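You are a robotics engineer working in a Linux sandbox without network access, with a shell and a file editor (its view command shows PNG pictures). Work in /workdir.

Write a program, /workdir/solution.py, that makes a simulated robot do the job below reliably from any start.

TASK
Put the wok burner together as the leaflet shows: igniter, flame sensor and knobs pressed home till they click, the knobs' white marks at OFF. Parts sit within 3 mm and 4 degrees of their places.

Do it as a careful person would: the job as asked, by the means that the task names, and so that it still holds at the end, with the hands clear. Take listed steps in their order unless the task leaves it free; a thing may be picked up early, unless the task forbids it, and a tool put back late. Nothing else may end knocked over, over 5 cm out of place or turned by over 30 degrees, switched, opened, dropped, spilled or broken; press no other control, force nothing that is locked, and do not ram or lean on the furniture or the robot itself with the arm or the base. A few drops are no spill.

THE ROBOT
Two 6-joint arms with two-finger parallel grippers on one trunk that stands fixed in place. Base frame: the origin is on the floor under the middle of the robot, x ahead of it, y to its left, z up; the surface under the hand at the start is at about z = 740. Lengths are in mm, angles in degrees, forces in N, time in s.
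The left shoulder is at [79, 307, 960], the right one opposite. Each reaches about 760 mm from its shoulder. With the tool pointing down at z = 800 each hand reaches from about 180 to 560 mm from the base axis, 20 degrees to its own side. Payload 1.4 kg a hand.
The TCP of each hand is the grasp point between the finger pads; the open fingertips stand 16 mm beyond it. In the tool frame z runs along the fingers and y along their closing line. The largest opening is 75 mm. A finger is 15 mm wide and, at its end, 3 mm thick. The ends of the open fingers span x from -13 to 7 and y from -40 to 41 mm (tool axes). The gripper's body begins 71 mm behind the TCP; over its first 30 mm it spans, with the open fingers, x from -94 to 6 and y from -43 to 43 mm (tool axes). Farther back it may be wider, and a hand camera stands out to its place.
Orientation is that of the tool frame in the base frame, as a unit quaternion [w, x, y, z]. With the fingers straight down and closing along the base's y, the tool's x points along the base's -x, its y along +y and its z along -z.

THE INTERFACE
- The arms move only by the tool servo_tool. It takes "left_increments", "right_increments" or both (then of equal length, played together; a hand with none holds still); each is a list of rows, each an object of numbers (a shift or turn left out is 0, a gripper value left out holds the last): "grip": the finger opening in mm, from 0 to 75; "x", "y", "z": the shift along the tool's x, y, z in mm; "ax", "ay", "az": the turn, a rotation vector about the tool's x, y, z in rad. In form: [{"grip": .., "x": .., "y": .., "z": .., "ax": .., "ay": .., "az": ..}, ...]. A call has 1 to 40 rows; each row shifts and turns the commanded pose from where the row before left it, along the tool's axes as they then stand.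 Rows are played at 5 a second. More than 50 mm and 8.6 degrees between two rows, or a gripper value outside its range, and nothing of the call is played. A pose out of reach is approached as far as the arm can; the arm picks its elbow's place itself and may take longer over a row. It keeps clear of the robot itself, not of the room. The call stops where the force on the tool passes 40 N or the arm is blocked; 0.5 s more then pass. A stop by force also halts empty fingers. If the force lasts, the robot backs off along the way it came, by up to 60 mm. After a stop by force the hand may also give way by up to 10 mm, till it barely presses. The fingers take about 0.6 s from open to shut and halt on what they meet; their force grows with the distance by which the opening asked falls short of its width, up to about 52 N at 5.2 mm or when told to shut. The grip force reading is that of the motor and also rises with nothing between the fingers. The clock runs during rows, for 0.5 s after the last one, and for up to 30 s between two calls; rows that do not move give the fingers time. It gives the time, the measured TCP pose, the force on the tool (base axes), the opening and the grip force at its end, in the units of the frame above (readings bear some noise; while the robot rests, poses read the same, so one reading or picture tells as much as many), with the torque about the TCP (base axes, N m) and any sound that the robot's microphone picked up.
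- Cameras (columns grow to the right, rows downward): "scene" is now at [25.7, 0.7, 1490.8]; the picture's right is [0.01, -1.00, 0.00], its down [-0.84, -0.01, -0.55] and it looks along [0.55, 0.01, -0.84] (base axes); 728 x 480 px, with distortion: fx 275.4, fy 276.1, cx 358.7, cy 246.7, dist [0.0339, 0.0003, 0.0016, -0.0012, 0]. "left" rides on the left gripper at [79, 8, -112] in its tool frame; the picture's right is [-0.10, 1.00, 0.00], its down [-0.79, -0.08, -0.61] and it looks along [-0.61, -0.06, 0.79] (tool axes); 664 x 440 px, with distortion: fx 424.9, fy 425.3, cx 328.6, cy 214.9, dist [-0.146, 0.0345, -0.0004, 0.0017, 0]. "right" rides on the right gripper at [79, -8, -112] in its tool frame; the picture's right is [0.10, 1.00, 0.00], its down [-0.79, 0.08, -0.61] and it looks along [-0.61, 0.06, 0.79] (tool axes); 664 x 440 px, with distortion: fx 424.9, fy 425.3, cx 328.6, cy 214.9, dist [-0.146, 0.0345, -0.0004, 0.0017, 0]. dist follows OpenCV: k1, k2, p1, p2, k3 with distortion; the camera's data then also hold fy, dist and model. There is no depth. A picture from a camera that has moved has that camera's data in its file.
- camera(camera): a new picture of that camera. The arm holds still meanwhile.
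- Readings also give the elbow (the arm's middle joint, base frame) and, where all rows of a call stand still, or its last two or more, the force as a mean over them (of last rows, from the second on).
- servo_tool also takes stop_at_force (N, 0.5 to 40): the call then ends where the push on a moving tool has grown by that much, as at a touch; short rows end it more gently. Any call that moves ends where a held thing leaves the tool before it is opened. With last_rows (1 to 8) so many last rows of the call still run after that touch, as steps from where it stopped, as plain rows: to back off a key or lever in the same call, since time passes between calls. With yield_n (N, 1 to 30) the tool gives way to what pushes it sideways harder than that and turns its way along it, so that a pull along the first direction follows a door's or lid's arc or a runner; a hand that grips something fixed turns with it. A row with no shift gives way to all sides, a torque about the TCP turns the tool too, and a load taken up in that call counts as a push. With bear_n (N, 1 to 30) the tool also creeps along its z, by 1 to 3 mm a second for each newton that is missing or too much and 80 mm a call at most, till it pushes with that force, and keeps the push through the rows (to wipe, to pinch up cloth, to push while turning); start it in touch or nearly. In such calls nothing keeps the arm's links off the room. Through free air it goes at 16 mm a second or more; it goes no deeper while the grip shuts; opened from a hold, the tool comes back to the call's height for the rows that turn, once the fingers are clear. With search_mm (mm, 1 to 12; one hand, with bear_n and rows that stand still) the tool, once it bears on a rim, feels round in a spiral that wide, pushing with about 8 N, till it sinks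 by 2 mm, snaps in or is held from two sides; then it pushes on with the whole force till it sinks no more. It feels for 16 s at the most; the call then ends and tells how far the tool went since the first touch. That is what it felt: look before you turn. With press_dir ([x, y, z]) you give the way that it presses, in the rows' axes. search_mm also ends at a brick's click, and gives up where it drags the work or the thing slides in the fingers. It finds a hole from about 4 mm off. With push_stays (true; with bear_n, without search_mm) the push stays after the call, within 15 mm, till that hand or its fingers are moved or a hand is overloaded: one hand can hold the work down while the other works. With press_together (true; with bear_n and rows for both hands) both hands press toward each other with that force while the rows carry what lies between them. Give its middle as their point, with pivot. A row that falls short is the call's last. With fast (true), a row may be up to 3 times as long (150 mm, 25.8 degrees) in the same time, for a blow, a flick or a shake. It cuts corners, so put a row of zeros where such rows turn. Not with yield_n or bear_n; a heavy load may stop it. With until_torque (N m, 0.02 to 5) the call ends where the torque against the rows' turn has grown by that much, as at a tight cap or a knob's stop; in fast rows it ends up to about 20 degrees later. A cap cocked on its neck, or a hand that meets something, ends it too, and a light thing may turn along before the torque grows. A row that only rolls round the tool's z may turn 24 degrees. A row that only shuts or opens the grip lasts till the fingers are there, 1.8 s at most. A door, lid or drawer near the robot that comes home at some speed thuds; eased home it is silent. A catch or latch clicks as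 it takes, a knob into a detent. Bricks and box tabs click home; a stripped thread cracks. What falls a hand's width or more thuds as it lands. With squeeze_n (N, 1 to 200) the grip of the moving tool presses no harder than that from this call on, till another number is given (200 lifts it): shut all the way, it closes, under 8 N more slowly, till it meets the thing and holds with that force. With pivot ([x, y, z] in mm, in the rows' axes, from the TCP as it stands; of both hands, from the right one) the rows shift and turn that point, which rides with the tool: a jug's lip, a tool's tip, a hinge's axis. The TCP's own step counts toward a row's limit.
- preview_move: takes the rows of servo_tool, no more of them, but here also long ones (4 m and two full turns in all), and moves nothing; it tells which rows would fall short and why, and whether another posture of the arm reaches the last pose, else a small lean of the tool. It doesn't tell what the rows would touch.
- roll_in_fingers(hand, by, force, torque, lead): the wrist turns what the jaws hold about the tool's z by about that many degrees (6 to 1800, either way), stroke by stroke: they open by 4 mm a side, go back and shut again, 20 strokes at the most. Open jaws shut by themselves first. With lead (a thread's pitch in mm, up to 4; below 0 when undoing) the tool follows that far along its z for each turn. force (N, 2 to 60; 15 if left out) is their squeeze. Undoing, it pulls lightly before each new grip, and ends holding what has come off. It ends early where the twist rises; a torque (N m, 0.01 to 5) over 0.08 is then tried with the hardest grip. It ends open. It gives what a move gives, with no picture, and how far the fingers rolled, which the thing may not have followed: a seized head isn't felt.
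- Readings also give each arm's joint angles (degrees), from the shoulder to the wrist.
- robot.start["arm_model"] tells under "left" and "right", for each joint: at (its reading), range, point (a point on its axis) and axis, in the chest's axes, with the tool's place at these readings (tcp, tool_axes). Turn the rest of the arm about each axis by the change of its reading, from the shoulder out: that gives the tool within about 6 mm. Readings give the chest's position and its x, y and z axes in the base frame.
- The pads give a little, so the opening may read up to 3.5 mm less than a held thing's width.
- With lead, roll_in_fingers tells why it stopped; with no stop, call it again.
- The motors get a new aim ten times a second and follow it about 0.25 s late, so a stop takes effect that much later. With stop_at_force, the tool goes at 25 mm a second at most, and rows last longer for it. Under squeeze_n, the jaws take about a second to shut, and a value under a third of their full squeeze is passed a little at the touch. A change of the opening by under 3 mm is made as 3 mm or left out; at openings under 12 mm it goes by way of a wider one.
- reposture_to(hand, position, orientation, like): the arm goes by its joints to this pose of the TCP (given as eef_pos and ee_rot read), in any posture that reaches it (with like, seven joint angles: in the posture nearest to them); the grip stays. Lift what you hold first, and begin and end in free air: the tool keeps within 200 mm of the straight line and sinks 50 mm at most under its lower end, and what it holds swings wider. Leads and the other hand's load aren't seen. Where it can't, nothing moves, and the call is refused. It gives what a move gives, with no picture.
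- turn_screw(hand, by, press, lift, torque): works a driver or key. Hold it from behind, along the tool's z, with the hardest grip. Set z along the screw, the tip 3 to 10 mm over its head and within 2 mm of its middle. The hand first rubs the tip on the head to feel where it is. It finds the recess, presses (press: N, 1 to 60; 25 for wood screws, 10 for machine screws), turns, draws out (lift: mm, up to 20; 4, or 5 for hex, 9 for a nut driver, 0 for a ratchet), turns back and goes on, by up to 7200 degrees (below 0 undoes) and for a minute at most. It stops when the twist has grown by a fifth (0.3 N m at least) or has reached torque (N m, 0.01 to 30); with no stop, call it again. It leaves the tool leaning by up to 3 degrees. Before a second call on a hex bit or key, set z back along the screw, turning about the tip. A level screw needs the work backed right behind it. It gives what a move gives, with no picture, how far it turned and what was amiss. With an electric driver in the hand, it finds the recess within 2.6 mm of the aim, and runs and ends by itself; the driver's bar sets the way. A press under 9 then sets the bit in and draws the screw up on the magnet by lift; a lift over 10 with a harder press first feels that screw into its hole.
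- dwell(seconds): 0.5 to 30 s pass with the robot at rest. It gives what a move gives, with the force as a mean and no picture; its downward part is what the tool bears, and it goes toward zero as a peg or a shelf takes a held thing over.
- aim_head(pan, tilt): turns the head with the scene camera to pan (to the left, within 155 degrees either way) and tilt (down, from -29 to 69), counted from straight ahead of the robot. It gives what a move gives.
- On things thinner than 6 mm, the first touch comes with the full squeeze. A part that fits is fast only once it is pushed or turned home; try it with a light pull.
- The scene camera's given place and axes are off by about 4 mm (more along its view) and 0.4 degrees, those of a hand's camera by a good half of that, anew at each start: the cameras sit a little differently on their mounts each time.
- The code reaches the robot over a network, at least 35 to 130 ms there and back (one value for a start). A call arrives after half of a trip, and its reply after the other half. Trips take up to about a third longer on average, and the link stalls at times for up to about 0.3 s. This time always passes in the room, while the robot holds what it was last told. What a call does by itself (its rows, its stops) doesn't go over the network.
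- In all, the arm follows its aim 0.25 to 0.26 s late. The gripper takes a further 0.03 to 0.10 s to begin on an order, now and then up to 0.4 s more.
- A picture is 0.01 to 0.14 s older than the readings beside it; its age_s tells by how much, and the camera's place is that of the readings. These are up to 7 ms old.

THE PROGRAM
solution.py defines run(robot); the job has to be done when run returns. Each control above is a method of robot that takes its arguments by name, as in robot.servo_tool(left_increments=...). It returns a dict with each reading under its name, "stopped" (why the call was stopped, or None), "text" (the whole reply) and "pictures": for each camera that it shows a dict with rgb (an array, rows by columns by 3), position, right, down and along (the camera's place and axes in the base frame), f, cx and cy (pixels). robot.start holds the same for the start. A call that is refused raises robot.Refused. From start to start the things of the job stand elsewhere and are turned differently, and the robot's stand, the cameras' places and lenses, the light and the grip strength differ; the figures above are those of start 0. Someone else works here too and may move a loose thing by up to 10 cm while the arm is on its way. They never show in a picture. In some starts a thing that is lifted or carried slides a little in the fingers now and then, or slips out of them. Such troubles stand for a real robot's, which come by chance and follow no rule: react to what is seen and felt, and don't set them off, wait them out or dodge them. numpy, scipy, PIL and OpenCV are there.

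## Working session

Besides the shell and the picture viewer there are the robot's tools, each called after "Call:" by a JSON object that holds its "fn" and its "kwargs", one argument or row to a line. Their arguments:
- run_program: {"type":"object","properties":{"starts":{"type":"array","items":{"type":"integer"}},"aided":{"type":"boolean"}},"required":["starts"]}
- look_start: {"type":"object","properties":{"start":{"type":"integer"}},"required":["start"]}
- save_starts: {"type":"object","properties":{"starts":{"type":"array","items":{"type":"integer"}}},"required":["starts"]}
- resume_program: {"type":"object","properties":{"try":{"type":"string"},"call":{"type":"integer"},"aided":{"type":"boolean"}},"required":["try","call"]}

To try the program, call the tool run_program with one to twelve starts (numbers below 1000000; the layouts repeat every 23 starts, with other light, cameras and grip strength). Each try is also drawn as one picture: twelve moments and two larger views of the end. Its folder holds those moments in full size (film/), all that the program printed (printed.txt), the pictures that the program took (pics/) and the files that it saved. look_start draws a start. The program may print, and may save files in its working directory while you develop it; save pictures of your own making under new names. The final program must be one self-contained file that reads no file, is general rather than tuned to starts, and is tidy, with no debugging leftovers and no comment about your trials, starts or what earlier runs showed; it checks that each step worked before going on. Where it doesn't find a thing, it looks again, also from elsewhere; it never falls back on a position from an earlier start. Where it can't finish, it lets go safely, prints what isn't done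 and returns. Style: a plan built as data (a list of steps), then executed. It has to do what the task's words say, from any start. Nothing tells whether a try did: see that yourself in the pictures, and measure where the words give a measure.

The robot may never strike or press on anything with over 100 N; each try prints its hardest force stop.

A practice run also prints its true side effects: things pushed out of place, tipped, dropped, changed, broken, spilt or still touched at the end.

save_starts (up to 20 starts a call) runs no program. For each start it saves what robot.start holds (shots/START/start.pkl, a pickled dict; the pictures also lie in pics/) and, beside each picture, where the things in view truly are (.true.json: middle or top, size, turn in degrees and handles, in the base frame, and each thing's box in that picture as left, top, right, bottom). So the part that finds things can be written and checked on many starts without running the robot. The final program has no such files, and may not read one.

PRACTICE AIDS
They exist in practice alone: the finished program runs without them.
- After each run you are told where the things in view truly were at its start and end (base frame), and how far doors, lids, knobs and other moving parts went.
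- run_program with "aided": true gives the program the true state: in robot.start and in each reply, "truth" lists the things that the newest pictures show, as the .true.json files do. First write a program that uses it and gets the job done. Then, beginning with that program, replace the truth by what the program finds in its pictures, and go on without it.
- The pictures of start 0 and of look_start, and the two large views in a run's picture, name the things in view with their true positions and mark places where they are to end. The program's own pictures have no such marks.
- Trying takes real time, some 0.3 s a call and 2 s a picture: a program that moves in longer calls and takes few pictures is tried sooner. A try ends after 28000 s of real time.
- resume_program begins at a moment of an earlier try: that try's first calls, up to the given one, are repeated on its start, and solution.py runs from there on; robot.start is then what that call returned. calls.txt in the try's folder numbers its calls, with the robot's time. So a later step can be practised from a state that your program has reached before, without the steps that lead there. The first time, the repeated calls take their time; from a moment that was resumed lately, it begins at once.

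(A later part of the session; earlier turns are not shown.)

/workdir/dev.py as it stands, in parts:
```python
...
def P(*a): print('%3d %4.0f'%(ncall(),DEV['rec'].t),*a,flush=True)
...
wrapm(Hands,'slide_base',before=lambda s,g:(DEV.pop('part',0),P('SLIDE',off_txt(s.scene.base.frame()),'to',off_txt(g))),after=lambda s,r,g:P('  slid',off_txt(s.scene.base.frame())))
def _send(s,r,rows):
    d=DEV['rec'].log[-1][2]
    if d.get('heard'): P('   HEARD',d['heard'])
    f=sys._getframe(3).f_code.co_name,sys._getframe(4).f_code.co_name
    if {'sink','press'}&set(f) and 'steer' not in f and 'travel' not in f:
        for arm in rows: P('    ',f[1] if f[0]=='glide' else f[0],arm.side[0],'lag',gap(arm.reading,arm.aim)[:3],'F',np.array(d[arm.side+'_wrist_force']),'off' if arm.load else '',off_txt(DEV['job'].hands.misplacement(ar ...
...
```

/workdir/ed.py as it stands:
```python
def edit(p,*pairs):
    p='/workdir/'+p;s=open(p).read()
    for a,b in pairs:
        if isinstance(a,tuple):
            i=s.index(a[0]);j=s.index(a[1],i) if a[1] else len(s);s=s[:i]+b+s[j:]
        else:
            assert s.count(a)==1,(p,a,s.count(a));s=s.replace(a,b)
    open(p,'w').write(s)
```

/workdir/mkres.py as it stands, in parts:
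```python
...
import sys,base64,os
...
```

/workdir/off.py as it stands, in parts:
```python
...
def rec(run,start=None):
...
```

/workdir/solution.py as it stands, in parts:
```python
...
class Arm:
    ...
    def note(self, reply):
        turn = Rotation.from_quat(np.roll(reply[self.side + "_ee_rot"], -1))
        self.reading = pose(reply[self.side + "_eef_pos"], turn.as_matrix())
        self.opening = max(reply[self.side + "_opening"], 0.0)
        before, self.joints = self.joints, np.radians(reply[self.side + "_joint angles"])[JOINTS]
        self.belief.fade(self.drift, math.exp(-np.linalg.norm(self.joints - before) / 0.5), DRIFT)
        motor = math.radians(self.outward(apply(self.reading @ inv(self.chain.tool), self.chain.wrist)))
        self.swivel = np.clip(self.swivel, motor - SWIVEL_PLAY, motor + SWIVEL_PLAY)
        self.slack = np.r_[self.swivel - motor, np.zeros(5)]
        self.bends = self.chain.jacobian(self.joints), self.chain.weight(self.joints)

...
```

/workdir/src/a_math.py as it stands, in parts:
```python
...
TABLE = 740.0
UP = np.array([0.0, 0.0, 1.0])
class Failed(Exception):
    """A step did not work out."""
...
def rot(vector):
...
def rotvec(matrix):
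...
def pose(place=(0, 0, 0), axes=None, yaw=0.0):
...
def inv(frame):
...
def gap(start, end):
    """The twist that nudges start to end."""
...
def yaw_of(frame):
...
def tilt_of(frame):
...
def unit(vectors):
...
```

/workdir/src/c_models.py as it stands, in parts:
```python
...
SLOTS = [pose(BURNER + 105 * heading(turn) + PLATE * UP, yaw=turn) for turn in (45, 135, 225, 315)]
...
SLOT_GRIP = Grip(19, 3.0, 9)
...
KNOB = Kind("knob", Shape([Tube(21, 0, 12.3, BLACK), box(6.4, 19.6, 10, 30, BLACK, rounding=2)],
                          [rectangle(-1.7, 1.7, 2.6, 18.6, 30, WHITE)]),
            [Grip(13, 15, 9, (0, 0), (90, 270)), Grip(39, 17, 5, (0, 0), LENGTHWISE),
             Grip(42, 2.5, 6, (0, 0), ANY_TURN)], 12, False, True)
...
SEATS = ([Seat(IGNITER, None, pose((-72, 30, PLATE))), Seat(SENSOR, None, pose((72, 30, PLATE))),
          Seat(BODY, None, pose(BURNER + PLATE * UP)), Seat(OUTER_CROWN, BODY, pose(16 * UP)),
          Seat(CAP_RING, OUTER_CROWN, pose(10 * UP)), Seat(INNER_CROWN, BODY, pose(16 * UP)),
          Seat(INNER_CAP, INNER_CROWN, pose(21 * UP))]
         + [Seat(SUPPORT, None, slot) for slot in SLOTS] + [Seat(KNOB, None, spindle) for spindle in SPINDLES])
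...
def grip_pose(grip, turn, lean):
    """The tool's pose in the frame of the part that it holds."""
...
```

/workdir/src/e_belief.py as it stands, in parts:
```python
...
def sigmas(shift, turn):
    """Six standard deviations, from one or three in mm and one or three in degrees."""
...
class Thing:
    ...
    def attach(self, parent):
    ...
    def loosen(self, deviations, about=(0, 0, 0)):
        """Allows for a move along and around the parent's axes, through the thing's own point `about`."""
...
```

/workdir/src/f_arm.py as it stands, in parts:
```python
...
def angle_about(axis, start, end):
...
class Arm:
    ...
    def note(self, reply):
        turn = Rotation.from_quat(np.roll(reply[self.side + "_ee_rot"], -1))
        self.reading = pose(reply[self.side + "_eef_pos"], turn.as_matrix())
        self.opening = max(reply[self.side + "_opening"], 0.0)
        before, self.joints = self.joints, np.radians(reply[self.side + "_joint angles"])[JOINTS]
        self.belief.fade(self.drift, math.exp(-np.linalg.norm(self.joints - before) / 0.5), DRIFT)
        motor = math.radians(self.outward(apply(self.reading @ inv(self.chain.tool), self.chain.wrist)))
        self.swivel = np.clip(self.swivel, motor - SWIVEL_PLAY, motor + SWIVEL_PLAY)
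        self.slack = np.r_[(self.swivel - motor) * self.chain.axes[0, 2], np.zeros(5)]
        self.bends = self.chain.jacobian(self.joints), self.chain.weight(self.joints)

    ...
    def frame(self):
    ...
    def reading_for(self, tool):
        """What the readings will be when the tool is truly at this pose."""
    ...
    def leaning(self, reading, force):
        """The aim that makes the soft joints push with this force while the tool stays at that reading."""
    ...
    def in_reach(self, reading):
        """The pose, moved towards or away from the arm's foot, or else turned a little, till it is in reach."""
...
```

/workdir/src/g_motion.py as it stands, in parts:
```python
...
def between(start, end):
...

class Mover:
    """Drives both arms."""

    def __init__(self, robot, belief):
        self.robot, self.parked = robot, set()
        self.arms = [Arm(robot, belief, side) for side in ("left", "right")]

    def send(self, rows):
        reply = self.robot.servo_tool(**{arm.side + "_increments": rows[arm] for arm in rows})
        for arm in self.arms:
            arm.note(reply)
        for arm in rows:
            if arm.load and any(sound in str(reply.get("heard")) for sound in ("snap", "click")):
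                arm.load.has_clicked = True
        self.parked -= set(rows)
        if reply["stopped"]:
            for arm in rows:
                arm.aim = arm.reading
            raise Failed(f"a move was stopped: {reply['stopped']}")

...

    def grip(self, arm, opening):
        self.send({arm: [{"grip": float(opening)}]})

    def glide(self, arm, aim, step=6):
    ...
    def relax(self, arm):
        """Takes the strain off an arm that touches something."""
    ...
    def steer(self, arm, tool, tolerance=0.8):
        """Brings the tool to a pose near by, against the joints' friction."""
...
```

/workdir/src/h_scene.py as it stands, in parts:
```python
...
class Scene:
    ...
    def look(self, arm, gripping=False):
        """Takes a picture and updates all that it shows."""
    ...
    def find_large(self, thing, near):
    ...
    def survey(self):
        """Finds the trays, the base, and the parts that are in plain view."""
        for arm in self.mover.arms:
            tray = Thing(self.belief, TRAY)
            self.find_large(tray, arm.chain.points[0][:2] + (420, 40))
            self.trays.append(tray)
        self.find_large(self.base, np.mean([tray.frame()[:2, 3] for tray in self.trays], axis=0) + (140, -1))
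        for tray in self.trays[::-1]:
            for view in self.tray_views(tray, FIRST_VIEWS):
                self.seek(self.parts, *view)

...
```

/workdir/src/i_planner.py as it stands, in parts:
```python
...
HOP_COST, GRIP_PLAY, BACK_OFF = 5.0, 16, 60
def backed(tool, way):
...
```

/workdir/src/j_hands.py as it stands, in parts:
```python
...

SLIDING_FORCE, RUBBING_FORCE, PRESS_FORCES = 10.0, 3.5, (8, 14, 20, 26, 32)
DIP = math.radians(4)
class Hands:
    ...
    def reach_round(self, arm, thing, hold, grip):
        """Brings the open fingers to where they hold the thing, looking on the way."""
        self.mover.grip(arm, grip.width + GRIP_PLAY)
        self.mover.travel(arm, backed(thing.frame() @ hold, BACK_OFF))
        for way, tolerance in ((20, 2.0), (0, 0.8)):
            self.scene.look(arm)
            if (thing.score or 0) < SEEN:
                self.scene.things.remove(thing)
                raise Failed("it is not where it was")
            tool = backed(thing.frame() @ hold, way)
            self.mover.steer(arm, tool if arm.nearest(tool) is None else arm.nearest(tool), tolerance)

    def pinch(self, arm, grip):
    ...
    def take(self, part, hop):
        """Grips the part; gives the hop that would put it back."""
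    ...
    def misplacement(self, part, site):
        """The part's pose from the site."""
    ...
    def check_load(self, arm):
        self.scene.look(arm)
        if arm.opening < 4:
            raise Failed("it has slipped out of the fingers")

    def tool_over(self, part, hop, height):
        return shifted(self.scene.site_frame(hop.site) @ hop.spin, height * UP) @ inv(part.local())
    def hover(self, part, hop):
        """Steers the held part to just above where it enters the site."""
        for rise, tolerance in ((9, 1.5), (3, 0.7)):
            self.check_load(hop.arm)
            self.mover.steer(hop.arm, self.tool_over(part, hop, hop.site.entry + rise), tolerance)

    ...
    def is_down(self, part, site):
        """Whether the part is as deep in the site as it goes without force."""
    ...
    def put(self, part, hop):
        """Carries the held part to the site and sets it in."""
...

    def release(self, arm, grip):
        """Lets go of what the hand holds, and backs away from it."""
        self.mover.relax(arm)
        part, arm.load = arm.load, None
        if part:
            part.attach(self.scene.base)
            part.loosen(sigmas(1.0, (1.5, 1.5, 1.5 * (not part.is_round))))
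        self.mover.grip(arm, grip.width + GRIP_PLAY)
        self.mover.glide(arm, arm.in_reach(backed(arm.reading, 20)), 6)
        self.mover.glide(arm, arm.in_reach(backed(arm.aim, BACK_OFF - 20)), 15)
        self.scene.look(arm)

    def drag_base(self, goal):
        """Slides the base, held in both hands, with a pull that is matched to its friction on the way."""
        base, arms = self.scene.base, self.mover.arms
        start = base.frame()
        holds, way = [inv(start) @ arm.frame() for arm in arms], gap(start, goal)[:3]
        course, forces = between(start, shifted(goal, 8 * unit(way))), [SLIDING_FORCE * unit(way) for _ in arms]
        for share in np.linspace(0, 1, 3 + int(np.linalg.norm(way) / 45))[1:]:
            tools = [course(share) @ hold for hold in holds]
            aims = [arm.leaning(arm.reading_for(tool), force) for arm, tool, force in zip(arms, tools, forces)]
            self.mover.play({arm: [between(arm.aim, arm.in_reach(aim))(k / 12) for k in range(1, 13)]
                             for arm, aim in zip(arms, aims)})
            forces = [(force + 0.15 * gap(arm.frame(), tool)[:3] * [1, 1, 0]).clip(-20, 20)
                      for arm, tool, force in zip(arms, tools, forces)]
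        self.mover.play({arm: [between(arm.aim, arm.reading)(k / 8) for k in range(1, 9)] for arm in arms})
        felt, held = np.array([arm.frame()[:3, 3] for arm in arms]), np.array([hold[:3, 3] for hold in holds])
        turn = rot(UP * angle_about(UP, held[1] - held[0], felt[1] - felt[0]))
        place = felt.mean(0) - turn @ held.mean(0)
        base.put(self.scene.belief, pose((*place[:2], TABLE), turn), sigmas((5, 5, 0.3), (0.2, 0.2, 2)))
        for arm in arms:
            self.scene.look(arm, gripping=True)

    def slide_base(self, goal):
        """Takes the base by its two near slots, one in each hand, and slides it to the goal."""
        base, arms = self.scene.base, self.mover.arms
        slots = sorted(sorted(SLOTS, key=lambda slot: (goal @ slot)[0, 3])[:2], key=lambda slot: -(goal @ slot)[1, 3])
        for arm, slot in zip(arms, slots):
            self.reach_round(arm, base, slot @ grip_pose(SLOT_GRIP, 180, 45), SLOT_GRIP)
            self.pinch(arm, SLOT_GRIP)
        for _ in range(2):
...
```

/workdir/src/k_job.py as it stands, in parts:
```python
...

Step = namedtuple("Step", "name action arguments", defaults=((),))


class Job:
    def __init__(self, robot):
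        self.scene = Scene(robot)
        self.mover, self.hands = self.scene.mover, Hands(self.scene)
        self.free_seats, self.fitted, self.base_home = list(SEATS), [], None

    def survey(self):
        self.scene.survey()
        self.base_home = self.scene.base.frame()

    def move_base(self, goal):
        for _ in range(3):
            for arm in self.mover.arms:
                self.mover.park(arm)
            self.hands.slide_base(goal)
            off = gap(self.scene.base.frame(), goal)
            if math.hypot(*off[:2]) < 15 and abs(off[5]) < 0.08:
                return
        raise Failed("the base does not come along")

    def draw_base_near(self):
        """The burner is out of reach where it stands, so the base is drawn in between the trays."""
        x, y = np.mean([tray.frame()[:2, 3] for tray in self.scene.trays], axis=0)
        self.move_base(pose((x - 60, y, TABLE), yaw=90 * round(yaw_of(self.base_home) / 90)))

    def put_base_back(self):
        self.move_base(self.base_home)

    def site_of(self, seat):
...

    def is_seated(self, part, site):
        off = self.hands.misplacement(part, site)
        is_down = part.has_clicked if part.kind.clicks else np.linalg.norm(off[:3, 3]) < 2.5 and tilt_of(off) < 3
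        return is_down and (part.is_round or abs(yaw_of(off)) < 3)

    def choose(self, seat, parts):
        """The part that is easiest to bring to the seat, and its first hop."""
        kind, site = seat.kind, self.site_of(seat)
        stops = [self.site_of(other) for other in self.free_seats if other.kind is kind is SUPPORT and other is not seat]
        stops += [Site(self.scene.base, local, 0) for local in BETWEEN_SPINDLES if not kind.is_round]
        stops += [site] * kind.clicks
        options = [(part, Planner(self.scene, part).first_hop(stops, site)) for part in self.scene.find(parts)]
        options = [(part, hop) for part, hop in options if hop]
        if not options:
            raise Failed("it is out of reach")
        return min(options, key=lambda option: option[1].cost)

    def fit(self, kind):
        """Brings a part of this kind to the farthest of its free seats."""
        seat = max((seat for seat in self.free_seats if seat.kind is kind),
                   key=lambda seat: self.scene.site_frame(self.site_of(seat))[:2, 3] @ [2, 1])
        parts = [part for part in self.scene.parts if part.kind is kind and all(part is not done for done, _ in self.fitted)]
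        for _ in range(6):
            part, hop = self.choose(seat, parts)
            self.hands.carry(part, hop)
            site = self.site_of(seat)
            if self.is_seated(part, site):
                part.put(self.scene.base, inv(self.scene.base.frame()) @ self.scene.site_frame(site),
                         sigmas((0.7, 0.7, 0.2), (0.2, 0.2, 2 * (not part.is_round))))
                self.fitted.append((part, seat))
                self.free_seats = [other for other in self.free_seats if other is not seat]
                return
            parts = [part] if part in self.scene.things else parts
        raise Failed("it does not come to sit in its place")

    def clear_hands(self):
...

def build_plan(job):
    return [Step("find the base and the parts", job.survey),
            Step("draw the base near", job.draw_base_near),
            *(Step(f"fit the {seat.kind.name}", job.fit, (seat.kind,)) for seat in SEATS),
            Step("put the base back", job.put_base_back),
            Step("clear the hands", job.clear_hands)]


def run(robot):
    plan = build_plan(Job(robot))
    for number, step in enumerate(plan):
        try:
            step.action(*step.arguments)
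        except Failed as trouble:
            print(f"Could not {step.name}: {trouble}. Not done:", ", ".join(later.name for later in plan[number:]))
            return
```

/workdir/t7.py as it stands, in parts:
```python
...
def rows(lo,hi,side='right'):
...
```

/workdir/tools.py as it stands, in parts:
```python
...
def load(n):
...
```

```bash
cd /workdir && python - <<'E'
from ed import edit
s=open('src/f_arm.py').read()
if "np.r_[self.swivel - motor, np.zeros(5)]" in s:
    edit('src/f_arm.py',("np.r_[self.swivel - motor, np.zeros(5)]","np.r_[(self.swivel - motor) * self.chain.axes[0, 2], np.zeros(5)]"))
E
grep -n "slack" src/f_arm.py; ls runs/019_start1; grep -v "look\|steer err\| load " runs/019_start1/printed.txt | cut -c1-150 | head -90
```

```text
97:        self.slack = np.r_[(self.swivel - motor) * self.chain.axes[0, 2], np.zeros(5)]
102:        bent = joints + self.slack + self.belief.mean[self.offsets] + self.belief.mean[self.sag] * weight
calls.txt
film
film.png
job_0274.pkl
job_0317.pkl
job_0356.pkl
job_0391.pkl
job_0427.pkl
job_0473.pkl
job_0505.pkl
pics
printed.txt
rec.pkl
solution.py
274    0 TAKE panrt [ 421. -379.  744.] right w 12 lean 25 last [-74. 104.  70.] cost 9
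290  505   held: opening 11.8 vs plan [-0.1 -0.   1.2] tilt 0.1 yaw 0.1
307  531   sink [-1 -1  0]
308  532      sink r lag [ 3.9  5.6 10. ] F [ 0.9  1.3 -0.3] off [ 2.1  1.4 15. ] tilt 5.3 yaw -0.2 TRUE [483  60 856] y42 t6
309  535      sink r lag [17.5 -9.1 11. ] F [-4.8 -0.1 -1.5] off [ 2.9 -3.1 14.5] tilt 5.2 yaw -0.4 TRUE [483  60 856] y42 t6
310  538      sink r lag [-6.2 -9.6  3. ] F [ 5.1  4.4 -0.4] off [-2.1 -2.1 11.3] tilt 4.5 yaw -0.1 TRUE [481  58 853] y42 t5
311  541      sink r lag [ 6.2  5.9 13.8] F [-0.3 -0.3 -2.2] off [-0.  -0.7  0.1] tilt 0.4 yaw 0.1 TRUE [481  61 843] y42 t1
312  541   put -> None [-0.3 -0.2  0.2] tilt 0.4 yaw 0.1
317  547   released [ 0.1  0.3 -0. ] tilt 0.6 yaw 0.3 TRUE [481  61 843] y42 t0
317  547 TAKE panrt [ 496. -378.  744.] right w 12 lean 15 last [ 74. 104.  70.] cost 8
330  568   held: opening 11.8 vs plan [-0.3 -0.3  1.3] tilt 0.2 yaw -0.8
346  590   sink [-1 -1  0]
347  591      sink r lag [2.5 0.6 2.4] F [5.4 3.4 0.5] off [ 4.6  2.1 15.8] tilt 5.6 yaw -0.3 TRUE [476 -56 858] y-48 t6
348  594      sink r lag [-13.3 -12.    0.1] F [-1.3 -0.4 -0.8] off [ 4.9 -3.  13.6] tilt 5.1 yaw -0.1 TRUE [475 -58 856] y-48 t6
349  597      sink r lag [-12.4   6.8   3.7] F [ 1.  -2.8 -1.3] off [-1.8 -0.5 11.1] tilt 4.6 yaw 0.4 TRUE [473 -55 854] y-48 t6
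350  599      sink r lag [2.5 1.8 6.2] F [-2.8 -1.6 -3.2] off [ 0.8  0.6 -0.8] tilt 0.9 yaw 0.0 TRUE [476 -55 843] y-48 t2
351  599   put -> None [ 1.2  0.4 -0.5] tilt 1.4 yaw -0.2
356  605   released [ 1.8  0.8 -1.5] tilt 0.3 yaw -0.2 TRUE [476 -56 843] y-48 t0
356  605 TAKE panrt [ 417. -260.  744.] right w 12 lean 15 last [-74. -44.  70.] cost 9
368  622   held: opening 11.8 vs plan [ 0.4 -1.1  0.1] tilt 0.4 yaw -1.2
381  648   sink [-1  1  0]
382  650      sink r lag [0.6 2.8 2.7] F [6.3 5.2 2.1] off [ 4.  -1.6 15.2] tilt 5.5 yaw 0.1 TRUE [363  66 856] y133 t6
383  652      sink r lag [-14.2 -13.1  -0.5] F [2.1 3.3 0.5] off [ 4.2  1.9 14.6] tilt 5.1 yaw -0.1 TRUE [363  66 856] y133 t6
384  655      sink r lag [  5.5 -11.9   5.6] F [-2.7  1.  -1.3] off [-2.2 -1.   9.7] tilt 4.8 yaw -0.6 TRUE [365  63 851] y132 t5
385  658      sink r lag [1.2 2.1 5. ] F [-3.2 -4.4 -2.7] off [ 1.  -1.6  0.2] tilt 1.0 yaw -0.3 TRUE [365  66 843] y132 t2
386  658   put -> None [-0.2 -1.5  0. ] tilt 0.8 yaw -0.3
391  664   released [ 0.3 -0.1  0.8] tilt 0.4 yaw 0.0 TRUE [364  66 843] y132 t0
391  664 TAKE panrt [ 492. -258.  744.] right w 12 lean 5 last [ 74. -44.  70.] cost 7
407  683   held: opening 11.8 vs plan [ 0.9 -0.4 -1.4] tilt 0.4 yaw 1.2
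417  699   sink [ 1 -1  0]
418  701      sink r lag [ 0.9 -0.9  0.9] F [-0.1  1.   1.5] off [-4.9  1.  16.1] tilt 5.8 yaw 0.4 TRUE [361 -48 860] y-138 t6
419  703      sink r lag [-8.9  8.   0.6] F [ 0.6 -3.  -0.5] off [-4.6 -1.8 15.9] tilt 5.2 yaw 0.4 TRUE [361 -47 860] y-138 t5
420  706      sink r lag [-14.7 -11.1   3.1] F [ 1.8  0.  -2.1] off [ 3.7  0.6 11.9] tilt 4.6 yaw 0.4 TRUE [357 -51 855] y-138 t5
421  708      sink r lag [2.3 0.5 1.9] F [-1.5 -1.5 -0.3] off [0.5 0.6 0.4] tilt 0.5 yaw 0.2 TRUE [360 -51 843] y-138 t0
422  708   put -> None [1.2 0.4 0.8] tilt 0.4 yaw 0.0
427  714   released [1.9 0.6 0.8] tilt 0.8 yaw -1.3 TRUE [360 -51 843] y-138 t0
430  720    found [('knoob', [655.0, -281.0, 740.0], 0.93), ('knoob', [568.0, -274.0, 744.0], 0.86)]
430  720 TAKE knoob [ 568. -274.  744.] right w 42 lean 10 last [ -55. -110.   74.] cost 7
450  753   held: opening 39.7 vs plan [-1.   0.6  0.5] tilt 0.6 yaw 1.9
463  772   sink None
464  775      sink r lag [ 0.6  1.  -0.3] F [-0.9 -0.9  0.3] off [-0.5  0.3  2.6] tilt 0.1 yaw 0.2 TRUE [283  67 830] y-93 t1
466  777      press r lag [ -5.9 -10.8 -24.3] F [-0.5  0.7 10.1] off [ 0.9 -0.   0.6] tilt 0.3 yaw 0.2 TRUE [283  67 830] y-94 t1
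467  778    HEARD snap
467  778      press r lag [-10.9 -18.3 -38.1] F [-0.8  0.2 13.2] off [ 1.5 -0.1 -0.8] tilt 0.3 yaw 0.1 TRUE [283  66 829] y-94 t0
468  780   put -> None [ 0.5 -0.3  0.8] tilt 0.4 yaw 0.1
473  786   released [ 0.3 -0.2  0.9] tilt 0.3 yaw -2.2 TRUE [283  66 829] y-94 t0
473  786 TAKE knoob [ 655. -280.  740.] right w 42 lean 25 last [  55. -110.   74.] cost 11
482  803   held: opening 40.9 vs plan [-0.2 -0.2  0.9] tilt 0.4 yaw -1.4
491  819   sink None
492  821      sink r lag [ 0.6  1.1 -6.9] F [-1.6 -2.5  7.2] off [-1.3  0.9  9.6] tilt 0.6 yaw -0.2 TRUE [278 -43 839] y-92 t1
494  823      sink r lag [-0.6 -0.2  3.5] F [ 1.2  1.  -1.4] off [0.2 0.5 8.8] tilt 0.5 yaw -0.1 TRUE [278 -44 838] y-92 t1
495  826      sink r lag [-18.  -18.6  -4.7] F [ 1.9  1.7 -0.5] off [ 1.5 -0.8  8.7] tilt 0.5 yaw -0.1 TRUE [278 -44 838] y-92 t1
496  829      sink r lag [-0.2  1.8  1.5] F [-1.8 -2.4  0.9] off [-0.8  0.8  1.4] tilt 0.2 yaw 0.1 TRUE [278 -43 830] y-92 t1
498  832      press r lag [-16.5 -18.  -18.7] F [-3.2 -2.7 12.4] off [0.9 1.1 0.1] tilt 0.4 yaw 0.2 TRUE [278 -43 830] y-91 t0
499  833    HEARD snap
499  833      press r lag [-28.  -30.4 -28.3] F [-1.3 -0.1 16.8] off [ 2.   0.5 -1.2] tilt 0.5 yaw 0.1 TRUE [278 -44 829] y-92 t0
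500  836   put -> None [0.8 1.3 0. ] tilt 0.5 yaw -0.1
505  841   released [-0.2  0.2 -0. ] tilt 0.6 yaw 0.5 TRUE [278 -44 829] y-92 t0
506  847 SLIDE [389.   15.4 740.8] tilt 0.3 yaw -90.8 to [604.6  12.9 739.7] tilt 0.0 yaw -90.8
Could not put the base back: a move was stopped: stopped in row 3 (left hand): the force on the tool passed its limit at 40 N (the readings are from a
529  883 END ['igner', 'flaor', 'burdy', 'outwn', 'outng', 'innwn', 'innap', 'panrt', 'panrt', 'panrt', 'panrt', 'knoob', 'knoob']
```

View /workdir/runs/019_start1/film.png

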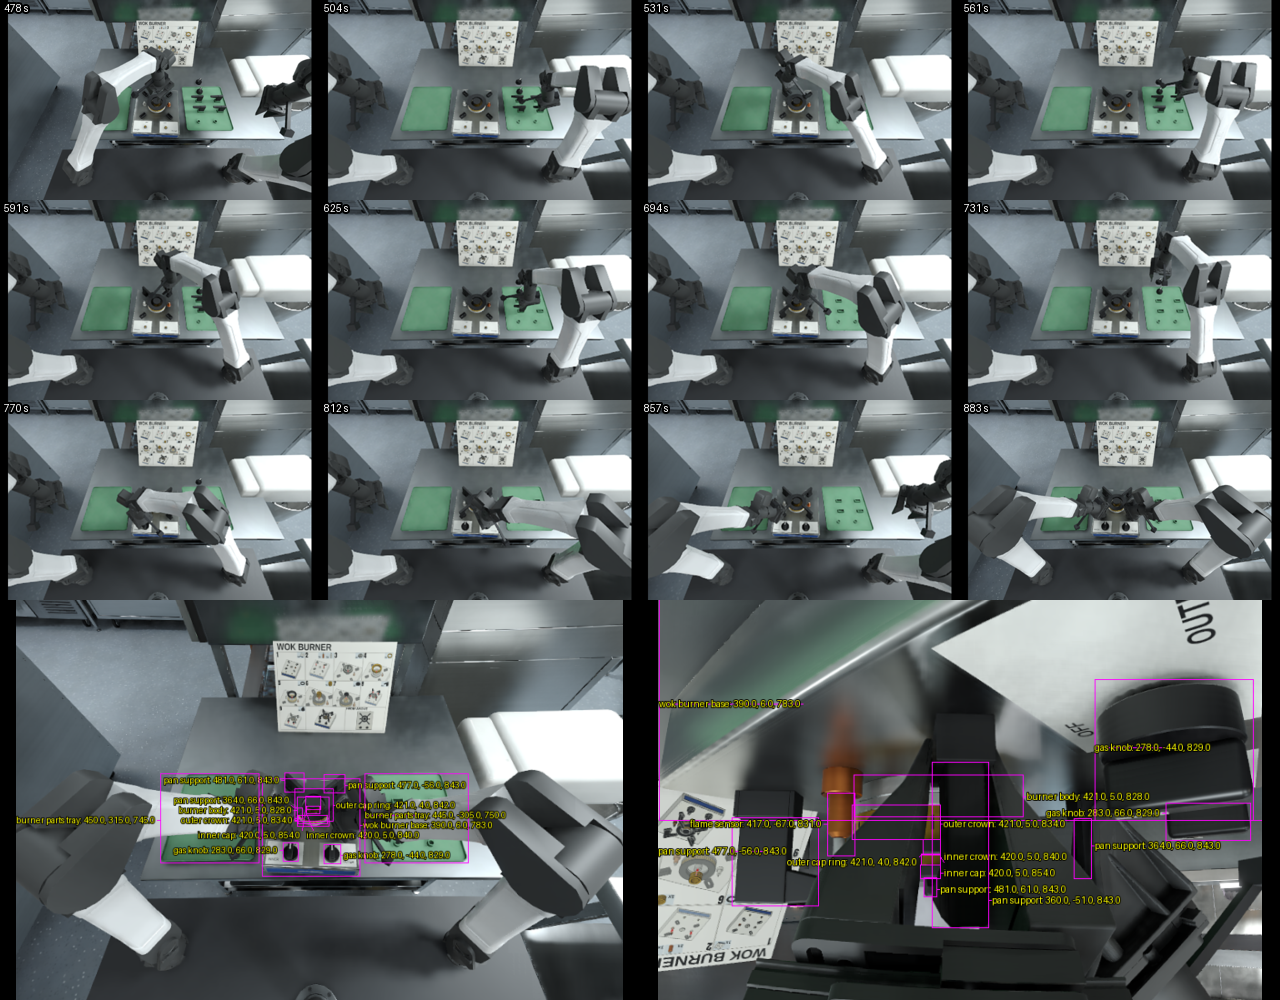

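```bash
cd /workdir && cp runs/019_start1/job_0505.pkl states/r19s1_0505.pkl && python - <<'E'
import off,numpy as np
s,log=off.rec(19,1)[:2]
for i in (250,251,252,253,254):
    n,k,e=log[i]
    print(i+275,n,{a:(len(b),np.round([list(r.values()) for r in b[:3]],2).tolist()) for a,b in k.items()} if n=='servo_tool' else '')
    if n=='servo_tool':
        for sd in ('left','right'): print('   ',sd,e[sd+'_eef_pos'],e[sd+'_wrist_force'],e[sd+'_wrist_torque'],e[sd+'_opening'],e[sd+'_joint angles'])
print(np.array(s['arm_model']['left']['range']) if 'arm_model' in s else list(s))
E
```

```text
525 servo_tool {'right_increments': (6, [[-0.04, 0.06, 1.31, -0.0, 0.0, -0.0], [-0.11, 0.17, 3.58, -0.0, 0.0, -0.0], [-0.15, 0.23, 4.89, -0.0, 0.0, -0.0]])}
    left [343.4, 79.2, 836.8] [0.7, -0.3, 0.6] [-0.18, -0.04, -0.21] 18.6 [34.6, 6.3, 0.0, 145.8, -18.2, 80.7, -8.4]
    right [341.1, -72.6, 821.8] [-0.9, -2.0, 1.5] [-0.08, 0.05, 0.03] 34.8 [37.3, 10.4, 0.0, 142.3, -14.8, 86.0, -1.0]
526 servo_tool {'right_increments': (1, [[-0.89, 0.56, 0.58, -0.0, -0.0, -0.0]])}
    left [343.4, 79.2, 836.8] [0.8, -0.2, 0.3] [0.04, 0.08, -0.18] 18.6 [34.6, 6.3, 0.0, 145.8, -18.2, 80.7, -8.4]
    right [342.3, -70.8, 821.1] [-2.0, -2.4, 0.6] [-0.04, 0.0, 0.02] 34.8 [37.4, 10.9, 0.0, 141.9, -14.8, 86.1, -1.0]
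527 servo_tool {'right_increments': (1, [[0.0]])}
    left [343.4, 79.2, 836.8] [-0.2, 0.7, 0.0] [-0.2, 0.01, -0.19] 18.6 [34.6, 6.3, 0.0, 145.8, -18.2, 80.7, -8.4]
    right [342.6, -70.2, 821.3] [0.4, -0.3, 0.5] [0.1, 0.08, 0.18] 18.6 [37.4, 11.0, 0.0, 141.7, -14.8, 85.8, -1.2]
528 servo_tool {'left_increments': (12, [[-6.41, 5.92, 1.34, -0.01, -0.02, 0.0], [-6.36, 5.93, 1.52, -0.01, -0.02, 0.0], [-6.3, 5.94, 1.7, -0.01, -0.02, 0.0]]), 'right_increments': (12, [[-6.76, -5.3, 1.28, 0.01, -0.02, -0.0], [-6.72, -5.3, 1.47, 0.01, -0.02, -0.0], [-6.68, -5.3, 1.65, 0.01, -0.02, -0.0]])}
    left [352.3, 83.1, 834.1] [-29.4, 6.9, 17.2] [0.71, -0.73, 0.46] 19.8 [31.5, 9.2, 0.0, 139.6, -9.6, 76.1, -10.5]
    right [350.1, -71.3, 821.4] [-28.4, -6.6, 18.1] [-0.42, -0.76, -0.52] 19.8 [34.2, 13.2, 0.0, 136.5, -7.8, 80.1, -2.9]
529 servo_tool {'left_increments': (12, [[-3.5, 3.74, 2.21, -0.01, -0.01, 0.0], [-3.47, 3.73, 2.26, -0.01, -0.01, 0.0], [-3.44, 3.73, 2.31, -0.01, -0.01, 0.0]]), 'right_increments': (12, [[-3.81, -3.82, 2.03, 0.01, -0.01, -0.0], [-3.78, -3.81, 2.09, 0.01, -0.01, -0.0], [-3.76, -3.81, 2.15, 0.01, -0.01, -0.0]])}
    left [346.9, 80.0, 834.9] [-2.6, -2.9, 0.0] [0.51, -0.34, 0.36] 19.8 [31.9, 9.1, 0.0, 138.6, -6.9, 75.1, -10.3]
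    right [344.9, -70.8, 821.9] [-1.3, 2.5, -0.1] [-0.41, -0.26, -0.29] 19.9 [34.4, 13.0, 0.0, 135.7, -5.3, 79.3, -3.1]
[[-148.  173.]
 [ -88.  118.]
 [   0.    0.]
 [   2.  175.]
 [ -88.   88.]
 [   2.  178.]
 [-118.  118.]]
```

```bash
cd /workdir && python - <<'E'
import off,numpy as np
for run,st in ((16,1),(16,30)):
    s,log=off.rec(run,st)[:2]
    for i,(n,k,e) in enumerate(log[:90]):
        if 'left_increments' in k and 'right_increments' in k:
            b=[t for t in e['truth'] if 'base' in t['name']]
            print(run,st,i+1,[(e[sd+'_eef_pos'],e[sd+'_wrist_force']) for sd in ('left','right')],b and (b[0]['centre'],b[0]['yaw'],b[0]['tilt']))
E
```

```text
16 1 53 [([528.3, 69.0, 837.9], [10.6, 0.4, -0.2]), ([523.2, -79.5, 820.7], [17.3, 0.4, -0.6])] ([579.0, -3.0, 783.0], -93.0, 0)
16 1 54 [([488.4, 71.7, 837.5], [10.9, 1.5, 0.6]), ([482.5, -79.9, 819.2], [14.1, -2.3, -0.2])] ([540.0, -1.0, 783.0], -93.0, 0)
16 1 55 [([448.0, 75.0, 836.5], [13.8, -0.7, 0.1]), ([442.5, -79.1, 818.0], [16.9, -1.0, -0.2])] ([501.0, 1.0, 783.0], -93.0, 0)
16 1 56 [([409.6, 77.1, 835.6], [11.9, 1.8, 1.0]), ([404.0, -79.4, 817.0], [15.2, -2.1, -0.1])] ([464.0, 2.0, 783.0], -93.0, 0)
16 1 57 [([371.1, 80.0, 835.0], [12.9, 1.2, 0.8]), ([366.0, -78.8, 817.2], [13.4, -4.5, 0.0])] ([427.0, 4.0, 783.0], -93.0, 0)
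16 1 58 [([333.0, 82.2, 833.8], [14.1, 1.6, 0.4]), ([329.9, -78.8, 817.6], [11.7, -3.5, 1.0])] ([391.0, 6.0, 783.0], -93.0, 0)
16 1 59 [([337.5, 84.0, 835.6], [2.9, 2.1, -0.2]), ([333.8, -78.2, 819.2], [0.1, -0.4, 0.1])] ([390.0, 6.0, 783.0], -93.0, 0)
16 30 43 [([553.3, 128.2, 826.2], [14.1, 0.6, -0.2]), ([548.8, -18.0, 833.3], [13.3, 0.9, -0.4])] ([604.0, 51.0, 783.0], -92.0, 0)
16 30 44 [([516.5, 127.4, 825.6], [19.4, 0.8, 0.4]), ([513.1, -19.8, 832.9], [9.4, -2.5, 0.9])] ([568.0, 50.0, 783.0], -91.0, 0)
16 30 45 [([478.7, 126.3, 825.2], [12.1, 0.3, 0.6]), ([477.1, -21.7, 832.7], [16.1, 3.5, 0.3])] ([532.0, 49.0, 783.0], -91.0, 0)
16 30 46 [([443.8, 125.7, 825.0], [13.3, 0.1, -0.4]), ([443.3, -23.5, 832.3], [16.1, 4.1, -0.5])] ([498.0, 49.0, 783.0], -90.0, 0)
16 30 47 [([408.8, 124.9, 825.0], [13.7, 2.1, 0.3]), ([409.4, -25.1, 832.0], [12.2, -0.8, 1.0])] ([464.0, 47.0, 783.0], -90.0, 0)
16 30 48 [([371.3, 123.5, 824.8], [12.4, 1.4, 0.3]), ([372.6, -27.3, 831.6], [12.9, -1.6, 1.0])] ([428.0, 46.0, 783.0], -90.0, 0)
16 30 49 [([375.5, 123.7, 826.8], [-1.5, 1.2, -0.2]), ([377.3, -28.1, 833.2], [1.3, -1.8, -0.9])] ([428.0, 46.0, 783.0], -90.0, 0)
```

```bash
cd /workdir && cat > ev.py <<'E'
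# python ev.py RUN [START]: jumps of things that no hand holds (moved, dropped), from the truth
import off,sys,glob,numpy as np,pickle
for f in sorted(glob.glob('/workdir/runs/%03d_start%s/rec.pkl'%(int(sys.argv[1]),sys.argv[2] if len(sys.argv)>2 else '*'))):
    s,log=pickle.load(open(f,'rb'))[:2];print(f.split('/')[-2],len(log));known={};prev=None
    for i,(n,k,e) in enumerate(log,1):
        if 'left_eef_pos' not in e: continue
        for sd in ('left','right'):
            shut=any('grip' in r for r in k.get(sd+'_increments',[]))
            if prev and not shut and abs(prev[sd+'_opening']-e[sd+'_opening'])>2.5: print('  ',i,sd,'opening',prev[sd+'_opening'],'->',e[sd+'_opening'],e.get('heard'))
        if e.get('heard') and 'snap' not in str(e['heard']): print('  ',i,'heard',e['heard'])
        if e.get('stopped'): print('  ',i,e['stopped'][:150])
        prev=e
        for t in e.get('truth') or []:
            c=np.array(t['centre']);held=any(np.linalg.norm(c-e[sd+'_eef_pos'])<(150 if 'base' in t['name'] else 65) and e[sd+'_grasp_force']>5 for sd in ('left','right'))
            old=known.setdefault(t['name'],[]);d=min([np.linalg.norm(c-o) for o in old],default=0)
            many={'pan support':4,'gas knob':2,'burner parts tray':2}.get(t['name'],1)
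            if d>6 and not held and len(old)>=many: print('  ',i,t['name'],'now',t['centre'],'yaw',t['yaw'],'tilt',t['tilt'],'jump %.0f'%d)
            if d>3 or not old: old.append(c)
E
python ev.py 16; grep -n "TAKE\|support:\|Could" runs/016_start30/printed.txt | tail -12 | cut -c1-140
```

```text
016_start1 800
016_start30 786
   264 left opening 21.3 -> 0.0 None
   264 stopped in row 8 (left hand): the held thing left the tool; the commanded pose is now the measured one
   264 outer cap ring now [476.0, 447.0, 750.0] yaw -90.0 tilt 0 jump 30
   728 pan support now [532.0, -287.0, 769.0] yaw -86.0 tilt 49 jump 32
266:362  602 TAKE panrt [ 532. -340.  744.] right w 12 lean 35 last [-74. 104.  70.] cost 10
315:pan support: it does not go in; it goes back
329:433  735 TAKE panrt [ 531. -337.  745.] right w 12 lean 35 last [-74. 104.  70.] cost 10
378:pan support: it does not go in; it goes back
410:524  891 TAKE panrt [ 530. -329.  747.] right w 12 lean 35 last [-74. 104.  70.] cost 10
459:pan support: it does not go in; it goes back
501:641 1075 TAKE panrt [ 530. -333.  747.] right w 12 lean 35 last [-74. 104.  70.] cost 10
510:pan support: the hand does not get there; it goes back
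553:pan support: it does not go in
556:731 1208 TAKE panrt [ 529. -326.  762.] right w 12 lean 40 last [-74. 104.  70.] cost 11
558:pan support: it is not where it was
603:Could not fit the pan support: the pan support is nowhere to be seen. Not done: fit the pan support, fit the pan support, fit the pan su
```

```bash
cd /workdir && awk '$1>=250 && $1<=290 || /ring/' runs/016_start30/printed.txt | cut -c1-170; python - <<'E'
import off,numpy as np
s,log=off.rec(16,30)[:2]
for i in range(258,268):
    n,k,e=log[i];t=[t for t in e['truth'] if 'ring' in t['name']]
    print(i+1,n,len(k.get('left_increments',[])),e.get('left_eef_pos'),e.get('left_opening'),e.get('left_grasp_force'),t and (t[0]['centre'],t[0]['tilt']))
E
```

```text
250  446    look l f0.83 tray0.94 outng0.92 innwn0.83
251  449    steer err [ 0.2  1.2  0.4  0.  -0.1  0.2] lag [ 0.9  2.9 -1.9]
252  449    look l f0.89 tray0.89 outng0.90
260  457    steer err [ 0.8  0.  -0.3  0.   0.   0.3] lag [ 6.4  3.3 -4.4]
262  458    look l f0.89 tray0.85 outng0.89
262  458   held: opening 21.3 vs plan [ 2.1  1.6 -0.7] tilt 0.2 yaw 0.1
outer cap ring: a move was stopped: stopped in row 8 (left hand): the held thing left the tool; the commanded pose is now the measured one; it goes back
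267  466    look l f0.89 tray0.67 outng0.03
outer cap ring: it has slipped out of the fingers
272  472    look l f0.87 tray0.74 outng0.03 innwn0.88
272  472   released [-1.2 -1.  40.7] tilt 0.5 yaw -0.2
272  472 TAKE outng [486. 422. 784.] left w 21 lean 10 last [ 0.  0. 10.] cost 5
275  477    look l f0.90 tray0.77 outng0.02 innwn0.89
outer cap ring: it is not where it was
280  482    look l f0.95 tray0.80 innwn0.92
280  482   released [-1.7 -1.  40.9] tilt 0.5 yaw -0.2
283  486    look l f0.66 tray0.81 innap0.95
283  486    found [('outng', [474.0, 447.0, 744.0], 0.96)]
283  486 TAKE outng [474. 447. 744.] left w 21 lean 10 last [ 0.  0. 10.] cost 5
286  495    look l f0.91 tray0.88 innwn0.94 outng0.97
288  499    steer err [-0.9 -0.2  0.7 -0.2  0.1  0. ] lag [-0.9  0.5 -1.8]
289  499    look l f0.89 innwn0.89 outng0.96
259 servo_tool 1 [466.8, 458.3, 760.8] 36.8 0.0 ([489.0, 420.0, 750.0], 0)
260 servo_tool 1 [466.6, 458.9, 761.0] 36.8 0.1 ([489.0, 420.0, 750.0], 0)
261 servo_tool 1 [466.9, 458.6, 761.1] 21.3 58.4 ([491.0, 421.0, 751.0], 0)
262 camera 0 None None None ([491.0, 421.0, 751.0], 0)
263 servo_tool 6 [466.2, 457.8, 764.1] 21.3 58.1 ([489.0, 420.0, 752.0], 0)
264 servo_tool 29 [472.0, 459.9, 920.2] 0.0 44.4 ([476.0, 447.0, 750.0], 0)
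265 servo_tool 6 [471.9, 460.0, 936.4] 0.0 44.0 ([476.0, 447.0, 750.0], 0)
266 servo_tool 9 [465.9, 457.9, 802.1] 0.0 44.4 ([476.0, 447.0, 750.0], 0)
267 camera 0 None None None ([476.0, 447.0, 750.0], 0)
268 servo_tool 1 [464.8, 457.5, 802.4] 0.0 44.5 ([476.0, 447.0, 750.0], 0)
```

```bash
cd /workdir && python - <<'E'
from ed import edit
edit('src/g_motion.py',
(("    def send(self","    def grip(self"),'''    def send(self, rows, aims=None):
        try:
            reply = self.robot.servo_tool(**{arm.side + "_increments": rows[arm] for arm in rows})
        except self.robot.Refused as refusal:
            raise Failed(f"a move was refused: {refusal}") from refusal
        for arm in self.arms:
            arm.note(reply)
        for arm in rows:
            arm.aim = arm.reading if reply["stopped"] else aims[arm] if aims else arm.aim
            if arm.load and any(sound in str(reply.get("heard")) for sound in ("snap", "click")):
                arm.load.has_clicked = True
        self.parked -= set(rows)
        if reply["stopped"]:
            raise Failed(f"a move was {reply['stopped']}")

    def play(self, paths):
        """Takes one arm or both through equally long lists of aims."""
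        for first in range(0, max(map(len, paths.values())), 40):
            aims = {arm: [arm.aim, *path[first:first + 40]] for arm, path in paths.items()}
            self.send({arm: [row(a, b) for a, b in zip(aims[arm], aims[arm][1:])] for arm in paths},
                      {arm: aims[arm][-1] for arm in paths})

'''),
("class Mover:",'''def row(start, end):
    step = inv(start) @ end
    return dict(zip(("x", "y", "z", "ax", "ay", "az"), np.r_[step[:3, 3], rotvec(step)].tolist()))


class Mover:'''))
edit('src/j_hands.py',
("SLIDING_FORCE, RUBBING_FORCE, PRESS_FORCES = 10.0, 3.5, (8, 14, 20, 26, 32)","SLIDING_FORCES, RUBBING_FORCE, PRESS_FORCES = (9.0, 24.0), 3.5, (8, 14, 20, 26, 32)"),
('''        self.scene.look(arm)
        if arm.opening < 4:
            raise Failed("it has slipped out of the fingers")
''','''        if arm.opening < 4:
            raise Failed("it has slipped out of the fingers")
        self.scene.look(arm)
'''),
("            self.check_load(hop.arm)\n            self.mover.steer(","            self.check_load(hop.arm)\n            self.mover.steer("),
(("    def release(self",None),'''    def release(self, arm, grip):
        """Lets go of what the hand holds, and backs away from it."""
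        part, arm.load = arm.load, None
        if part and arm.opening < 4:
            part.attach(self.scene.belief)
            self.scene.things.remove(part)
            return
        self.mover.relax(arm)
        if part:
            part.attach(self.scene.base)
            part.loosen(sigmas(1.0, (1.5, 1.5, 1.5 * (not part.is_round))))
        self.mover.grip(arm, grip.width + GRIP_PLAY)
        self.mover.glide(arm, arm.in_reach(backed(arm.reading, 20)), 6)
        self.mover.glide(arm, arm.in_reach(backed(arm.aim, BACK_OFF - 20)), 15)
        self.scene.look(arm)

    def drag_base(self, goal):
        """Slides the base in both hands, which lift a little and match their force to its friction."""
        base, arms = self.scene.base, self.mover.arms
        start = base.frame()
        holds, way = [inv(start) @ arm.frame() for arm in arms], gap(start, goal)[:3]
        length, forces = np.linalg.norm(way), [SLIDING_FORCES[0] * unit(way) for _ in arms]

        def felt():
            hands, held = np.array([arm.frame()[:3, 3] for arm in arms]), np.array([hold[:3, 3] for hold in holds])
            turn = rot(UP * angle_about(UP, held[1] - held[0], hands[1] - hands[0]))
            return pose((*(hands.mean(0) - turn @ held.mean(0))[:2], TABLE), turn)

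        try:
            for _ in range(8 + int(length / 15)):
                done = gap(start, felt())[:3] @ unit(way)
                if done > length + 2:
                    break
                tools = [between(start, goal)(min(done + 22, length + 7) / length) @ hold for hold in holds]
                aims = [arm.in_reach(arm.leaning(arm.reading_for(tool), force + 0.3 * np.linalg.norm(force) * UP))
                        for arm, tool, force in zip(arms, tools, forces)]
                self.mover.play({arm: [between(arm.aim, aim)(k / 8) for k in range(1, 9)] for arm, aim in zip(arms, aims)})
                forces = [force + 0.12 * gap(arm.frame(), tool)[:3] * [1, 1, 0] for arm, tool, force in zip(arms, tools, forces)]
                forces = [unit(force) * min(np.linalg.norm(force), SLIDING_FORCES[1]) for force in forces]
        finally:
            self.mover.play({arm: [between(arm.aim, arm.reading)(k / 10) for k in range(1, 11)] for arm in arms})
            base.put(self.scene.belief, felt(), sigmas((5, 5, 0.3), (0.2, 0.2, 2)))
        for arm in arms:
            self.scene.look(arm, gripping=True)

    def slide_base(self, goal):
        """Takes the base by its two near slots, one in each hand, and slides it to the goal."""
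        base, used = self.scene.base, []
        slots = sorted(sorted(SLOTS, key=lambda slot: (goal @ slot)[0, 3])[:2], key=lambda slot: -(goal @ slot)[1, 3])
        try:
            for arm, slot in zip(self.mover.arms, slots):
                used.append(arm)
                self.reach_round(arm, base, slot @ grip_pose(SLOT_GRIP, 180, 45), SLOT_GRIP)
                self.pinch(arm, SLOT_GRIP)
            for _ in range(2):
                if np.linalg.norm(gap(base.frame(), goal)[:3]) > 10:
                    self.drag_base(goal)
        finally:
            for arm in used:
                self.mover.grip(arm, SLOT_GRIP.width + GRIP_PLAY)
            for arm in used:
                self.release(arm, SLOT_GRIP)

    def carry(self, part, hop):
        """Makes one hop. A part that can't go there is put back."""
        try:
            back = self.take(part, hop)
            try:
                self.put(part, hop)
            except Failed:
                if hop.arm.opening > 4 and not part.has_clicked:
                    self.put(part, back)
                raise
        finally:
            self.release(hop.arm, hop.grip)


'''))
edit('src/k_job.py',
(("Step = namedtuple","class Job"),'''# A step is tried so many times; one that tidies up is done even when an earlier one has failed.
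Step = namedtuple("Step", "name action arguments tries tidies", defaults=((), 3, False))


'''),
(("    def move_base","    def draw_base_near"),'''    def move_base(self, goal):
        scene = self.scene
        if scene.base not in scene.things:
            scene.find_large(scene.base, scene.base.frame()[:2, 3])
        for _ in range(3):
            off = gap(scene.base.frame(), goal)
            if math.hypot(*off[:2]) < 15 and abs(off[5]) < 0.1:
                return
            self.clear_hands()
            self.hands.slide_base(goal)
        raise Failed("the base does not come along")

'''),
("        self.move_base(self.base_home)\n","        if self.base_home is not None:\n            self.move_base(self.base_home)\n"),
(("    def is_seated","    def choose"),'''    def is_seated(self, part, site):
        off = self.hands.misplacement(part, site)
        is_home = part.has_clicked if part.kind.clicks else self.hands.is_down(part, site) and tilt_of(off) < 3.5
        return is_home and (part.kind is not KNOB or abs(yaw_of(off)) < 3.5)

'''),
("        for _ in range(6):\n            part, hop","        for _ in range(4):\n            part, hop"),
(("def build_plan",None),'''def build_plan(job):
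    return [Step("find the base and the parts", job.survey),
            Step("draw the base near", job.draw_base_near),
            *(Step(f"fit the {seat.kind.name}", job.fit, (seat.kind,), tries=5) for seat in SEATS),
            Step("put the base back", job.put_base_back, tidies=True),
            Step("clear the hands", job.clear_hands, tidies=True)]


def execute(step):
    for _ in range(step.tries):
        try:
            step.action(*step.arguments)
            return True
        except Failed as trouble:
            print(f"Trying to {step.name}: {trouble}.")
    return False


def run(robot):
    not_done = []
    for step in build_plan(Job(robot)):
        if (not_done and not step.tidies) or not execute(step):
            not_done.append(step.name)
    print("Not done: " + ", ".join(not_done) if not_done else "The burner is put together.")
'''))
edit('src/h_scene.py',('''        for arm in self.mover.arms:
            tray = Thing''','''        for arm in self.mover.arms[len(self.trays):]:
            tray = Thing'''))
edit('dev.py',("def _send(s,r,rows):","def _send(s,r,rows,aims=None):"),
("    if {'sink','press'}","    if 'drag_base' in f+(sys._getframe(2).f_code.co_name,): P('    drag',*[(arm.reading[:3,3].round(),np.array(d[arm.side+'_wrist_force'])) for arm in rows],[(t['centre'],t['yaw'],t['tilt']) for t in d.get('truth') or [] if 'base' in t['name']])\n    if {'sink','press'}"))
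E
python mkres.py states/r19s1_0505.pkl
```

```text
(no output)
```

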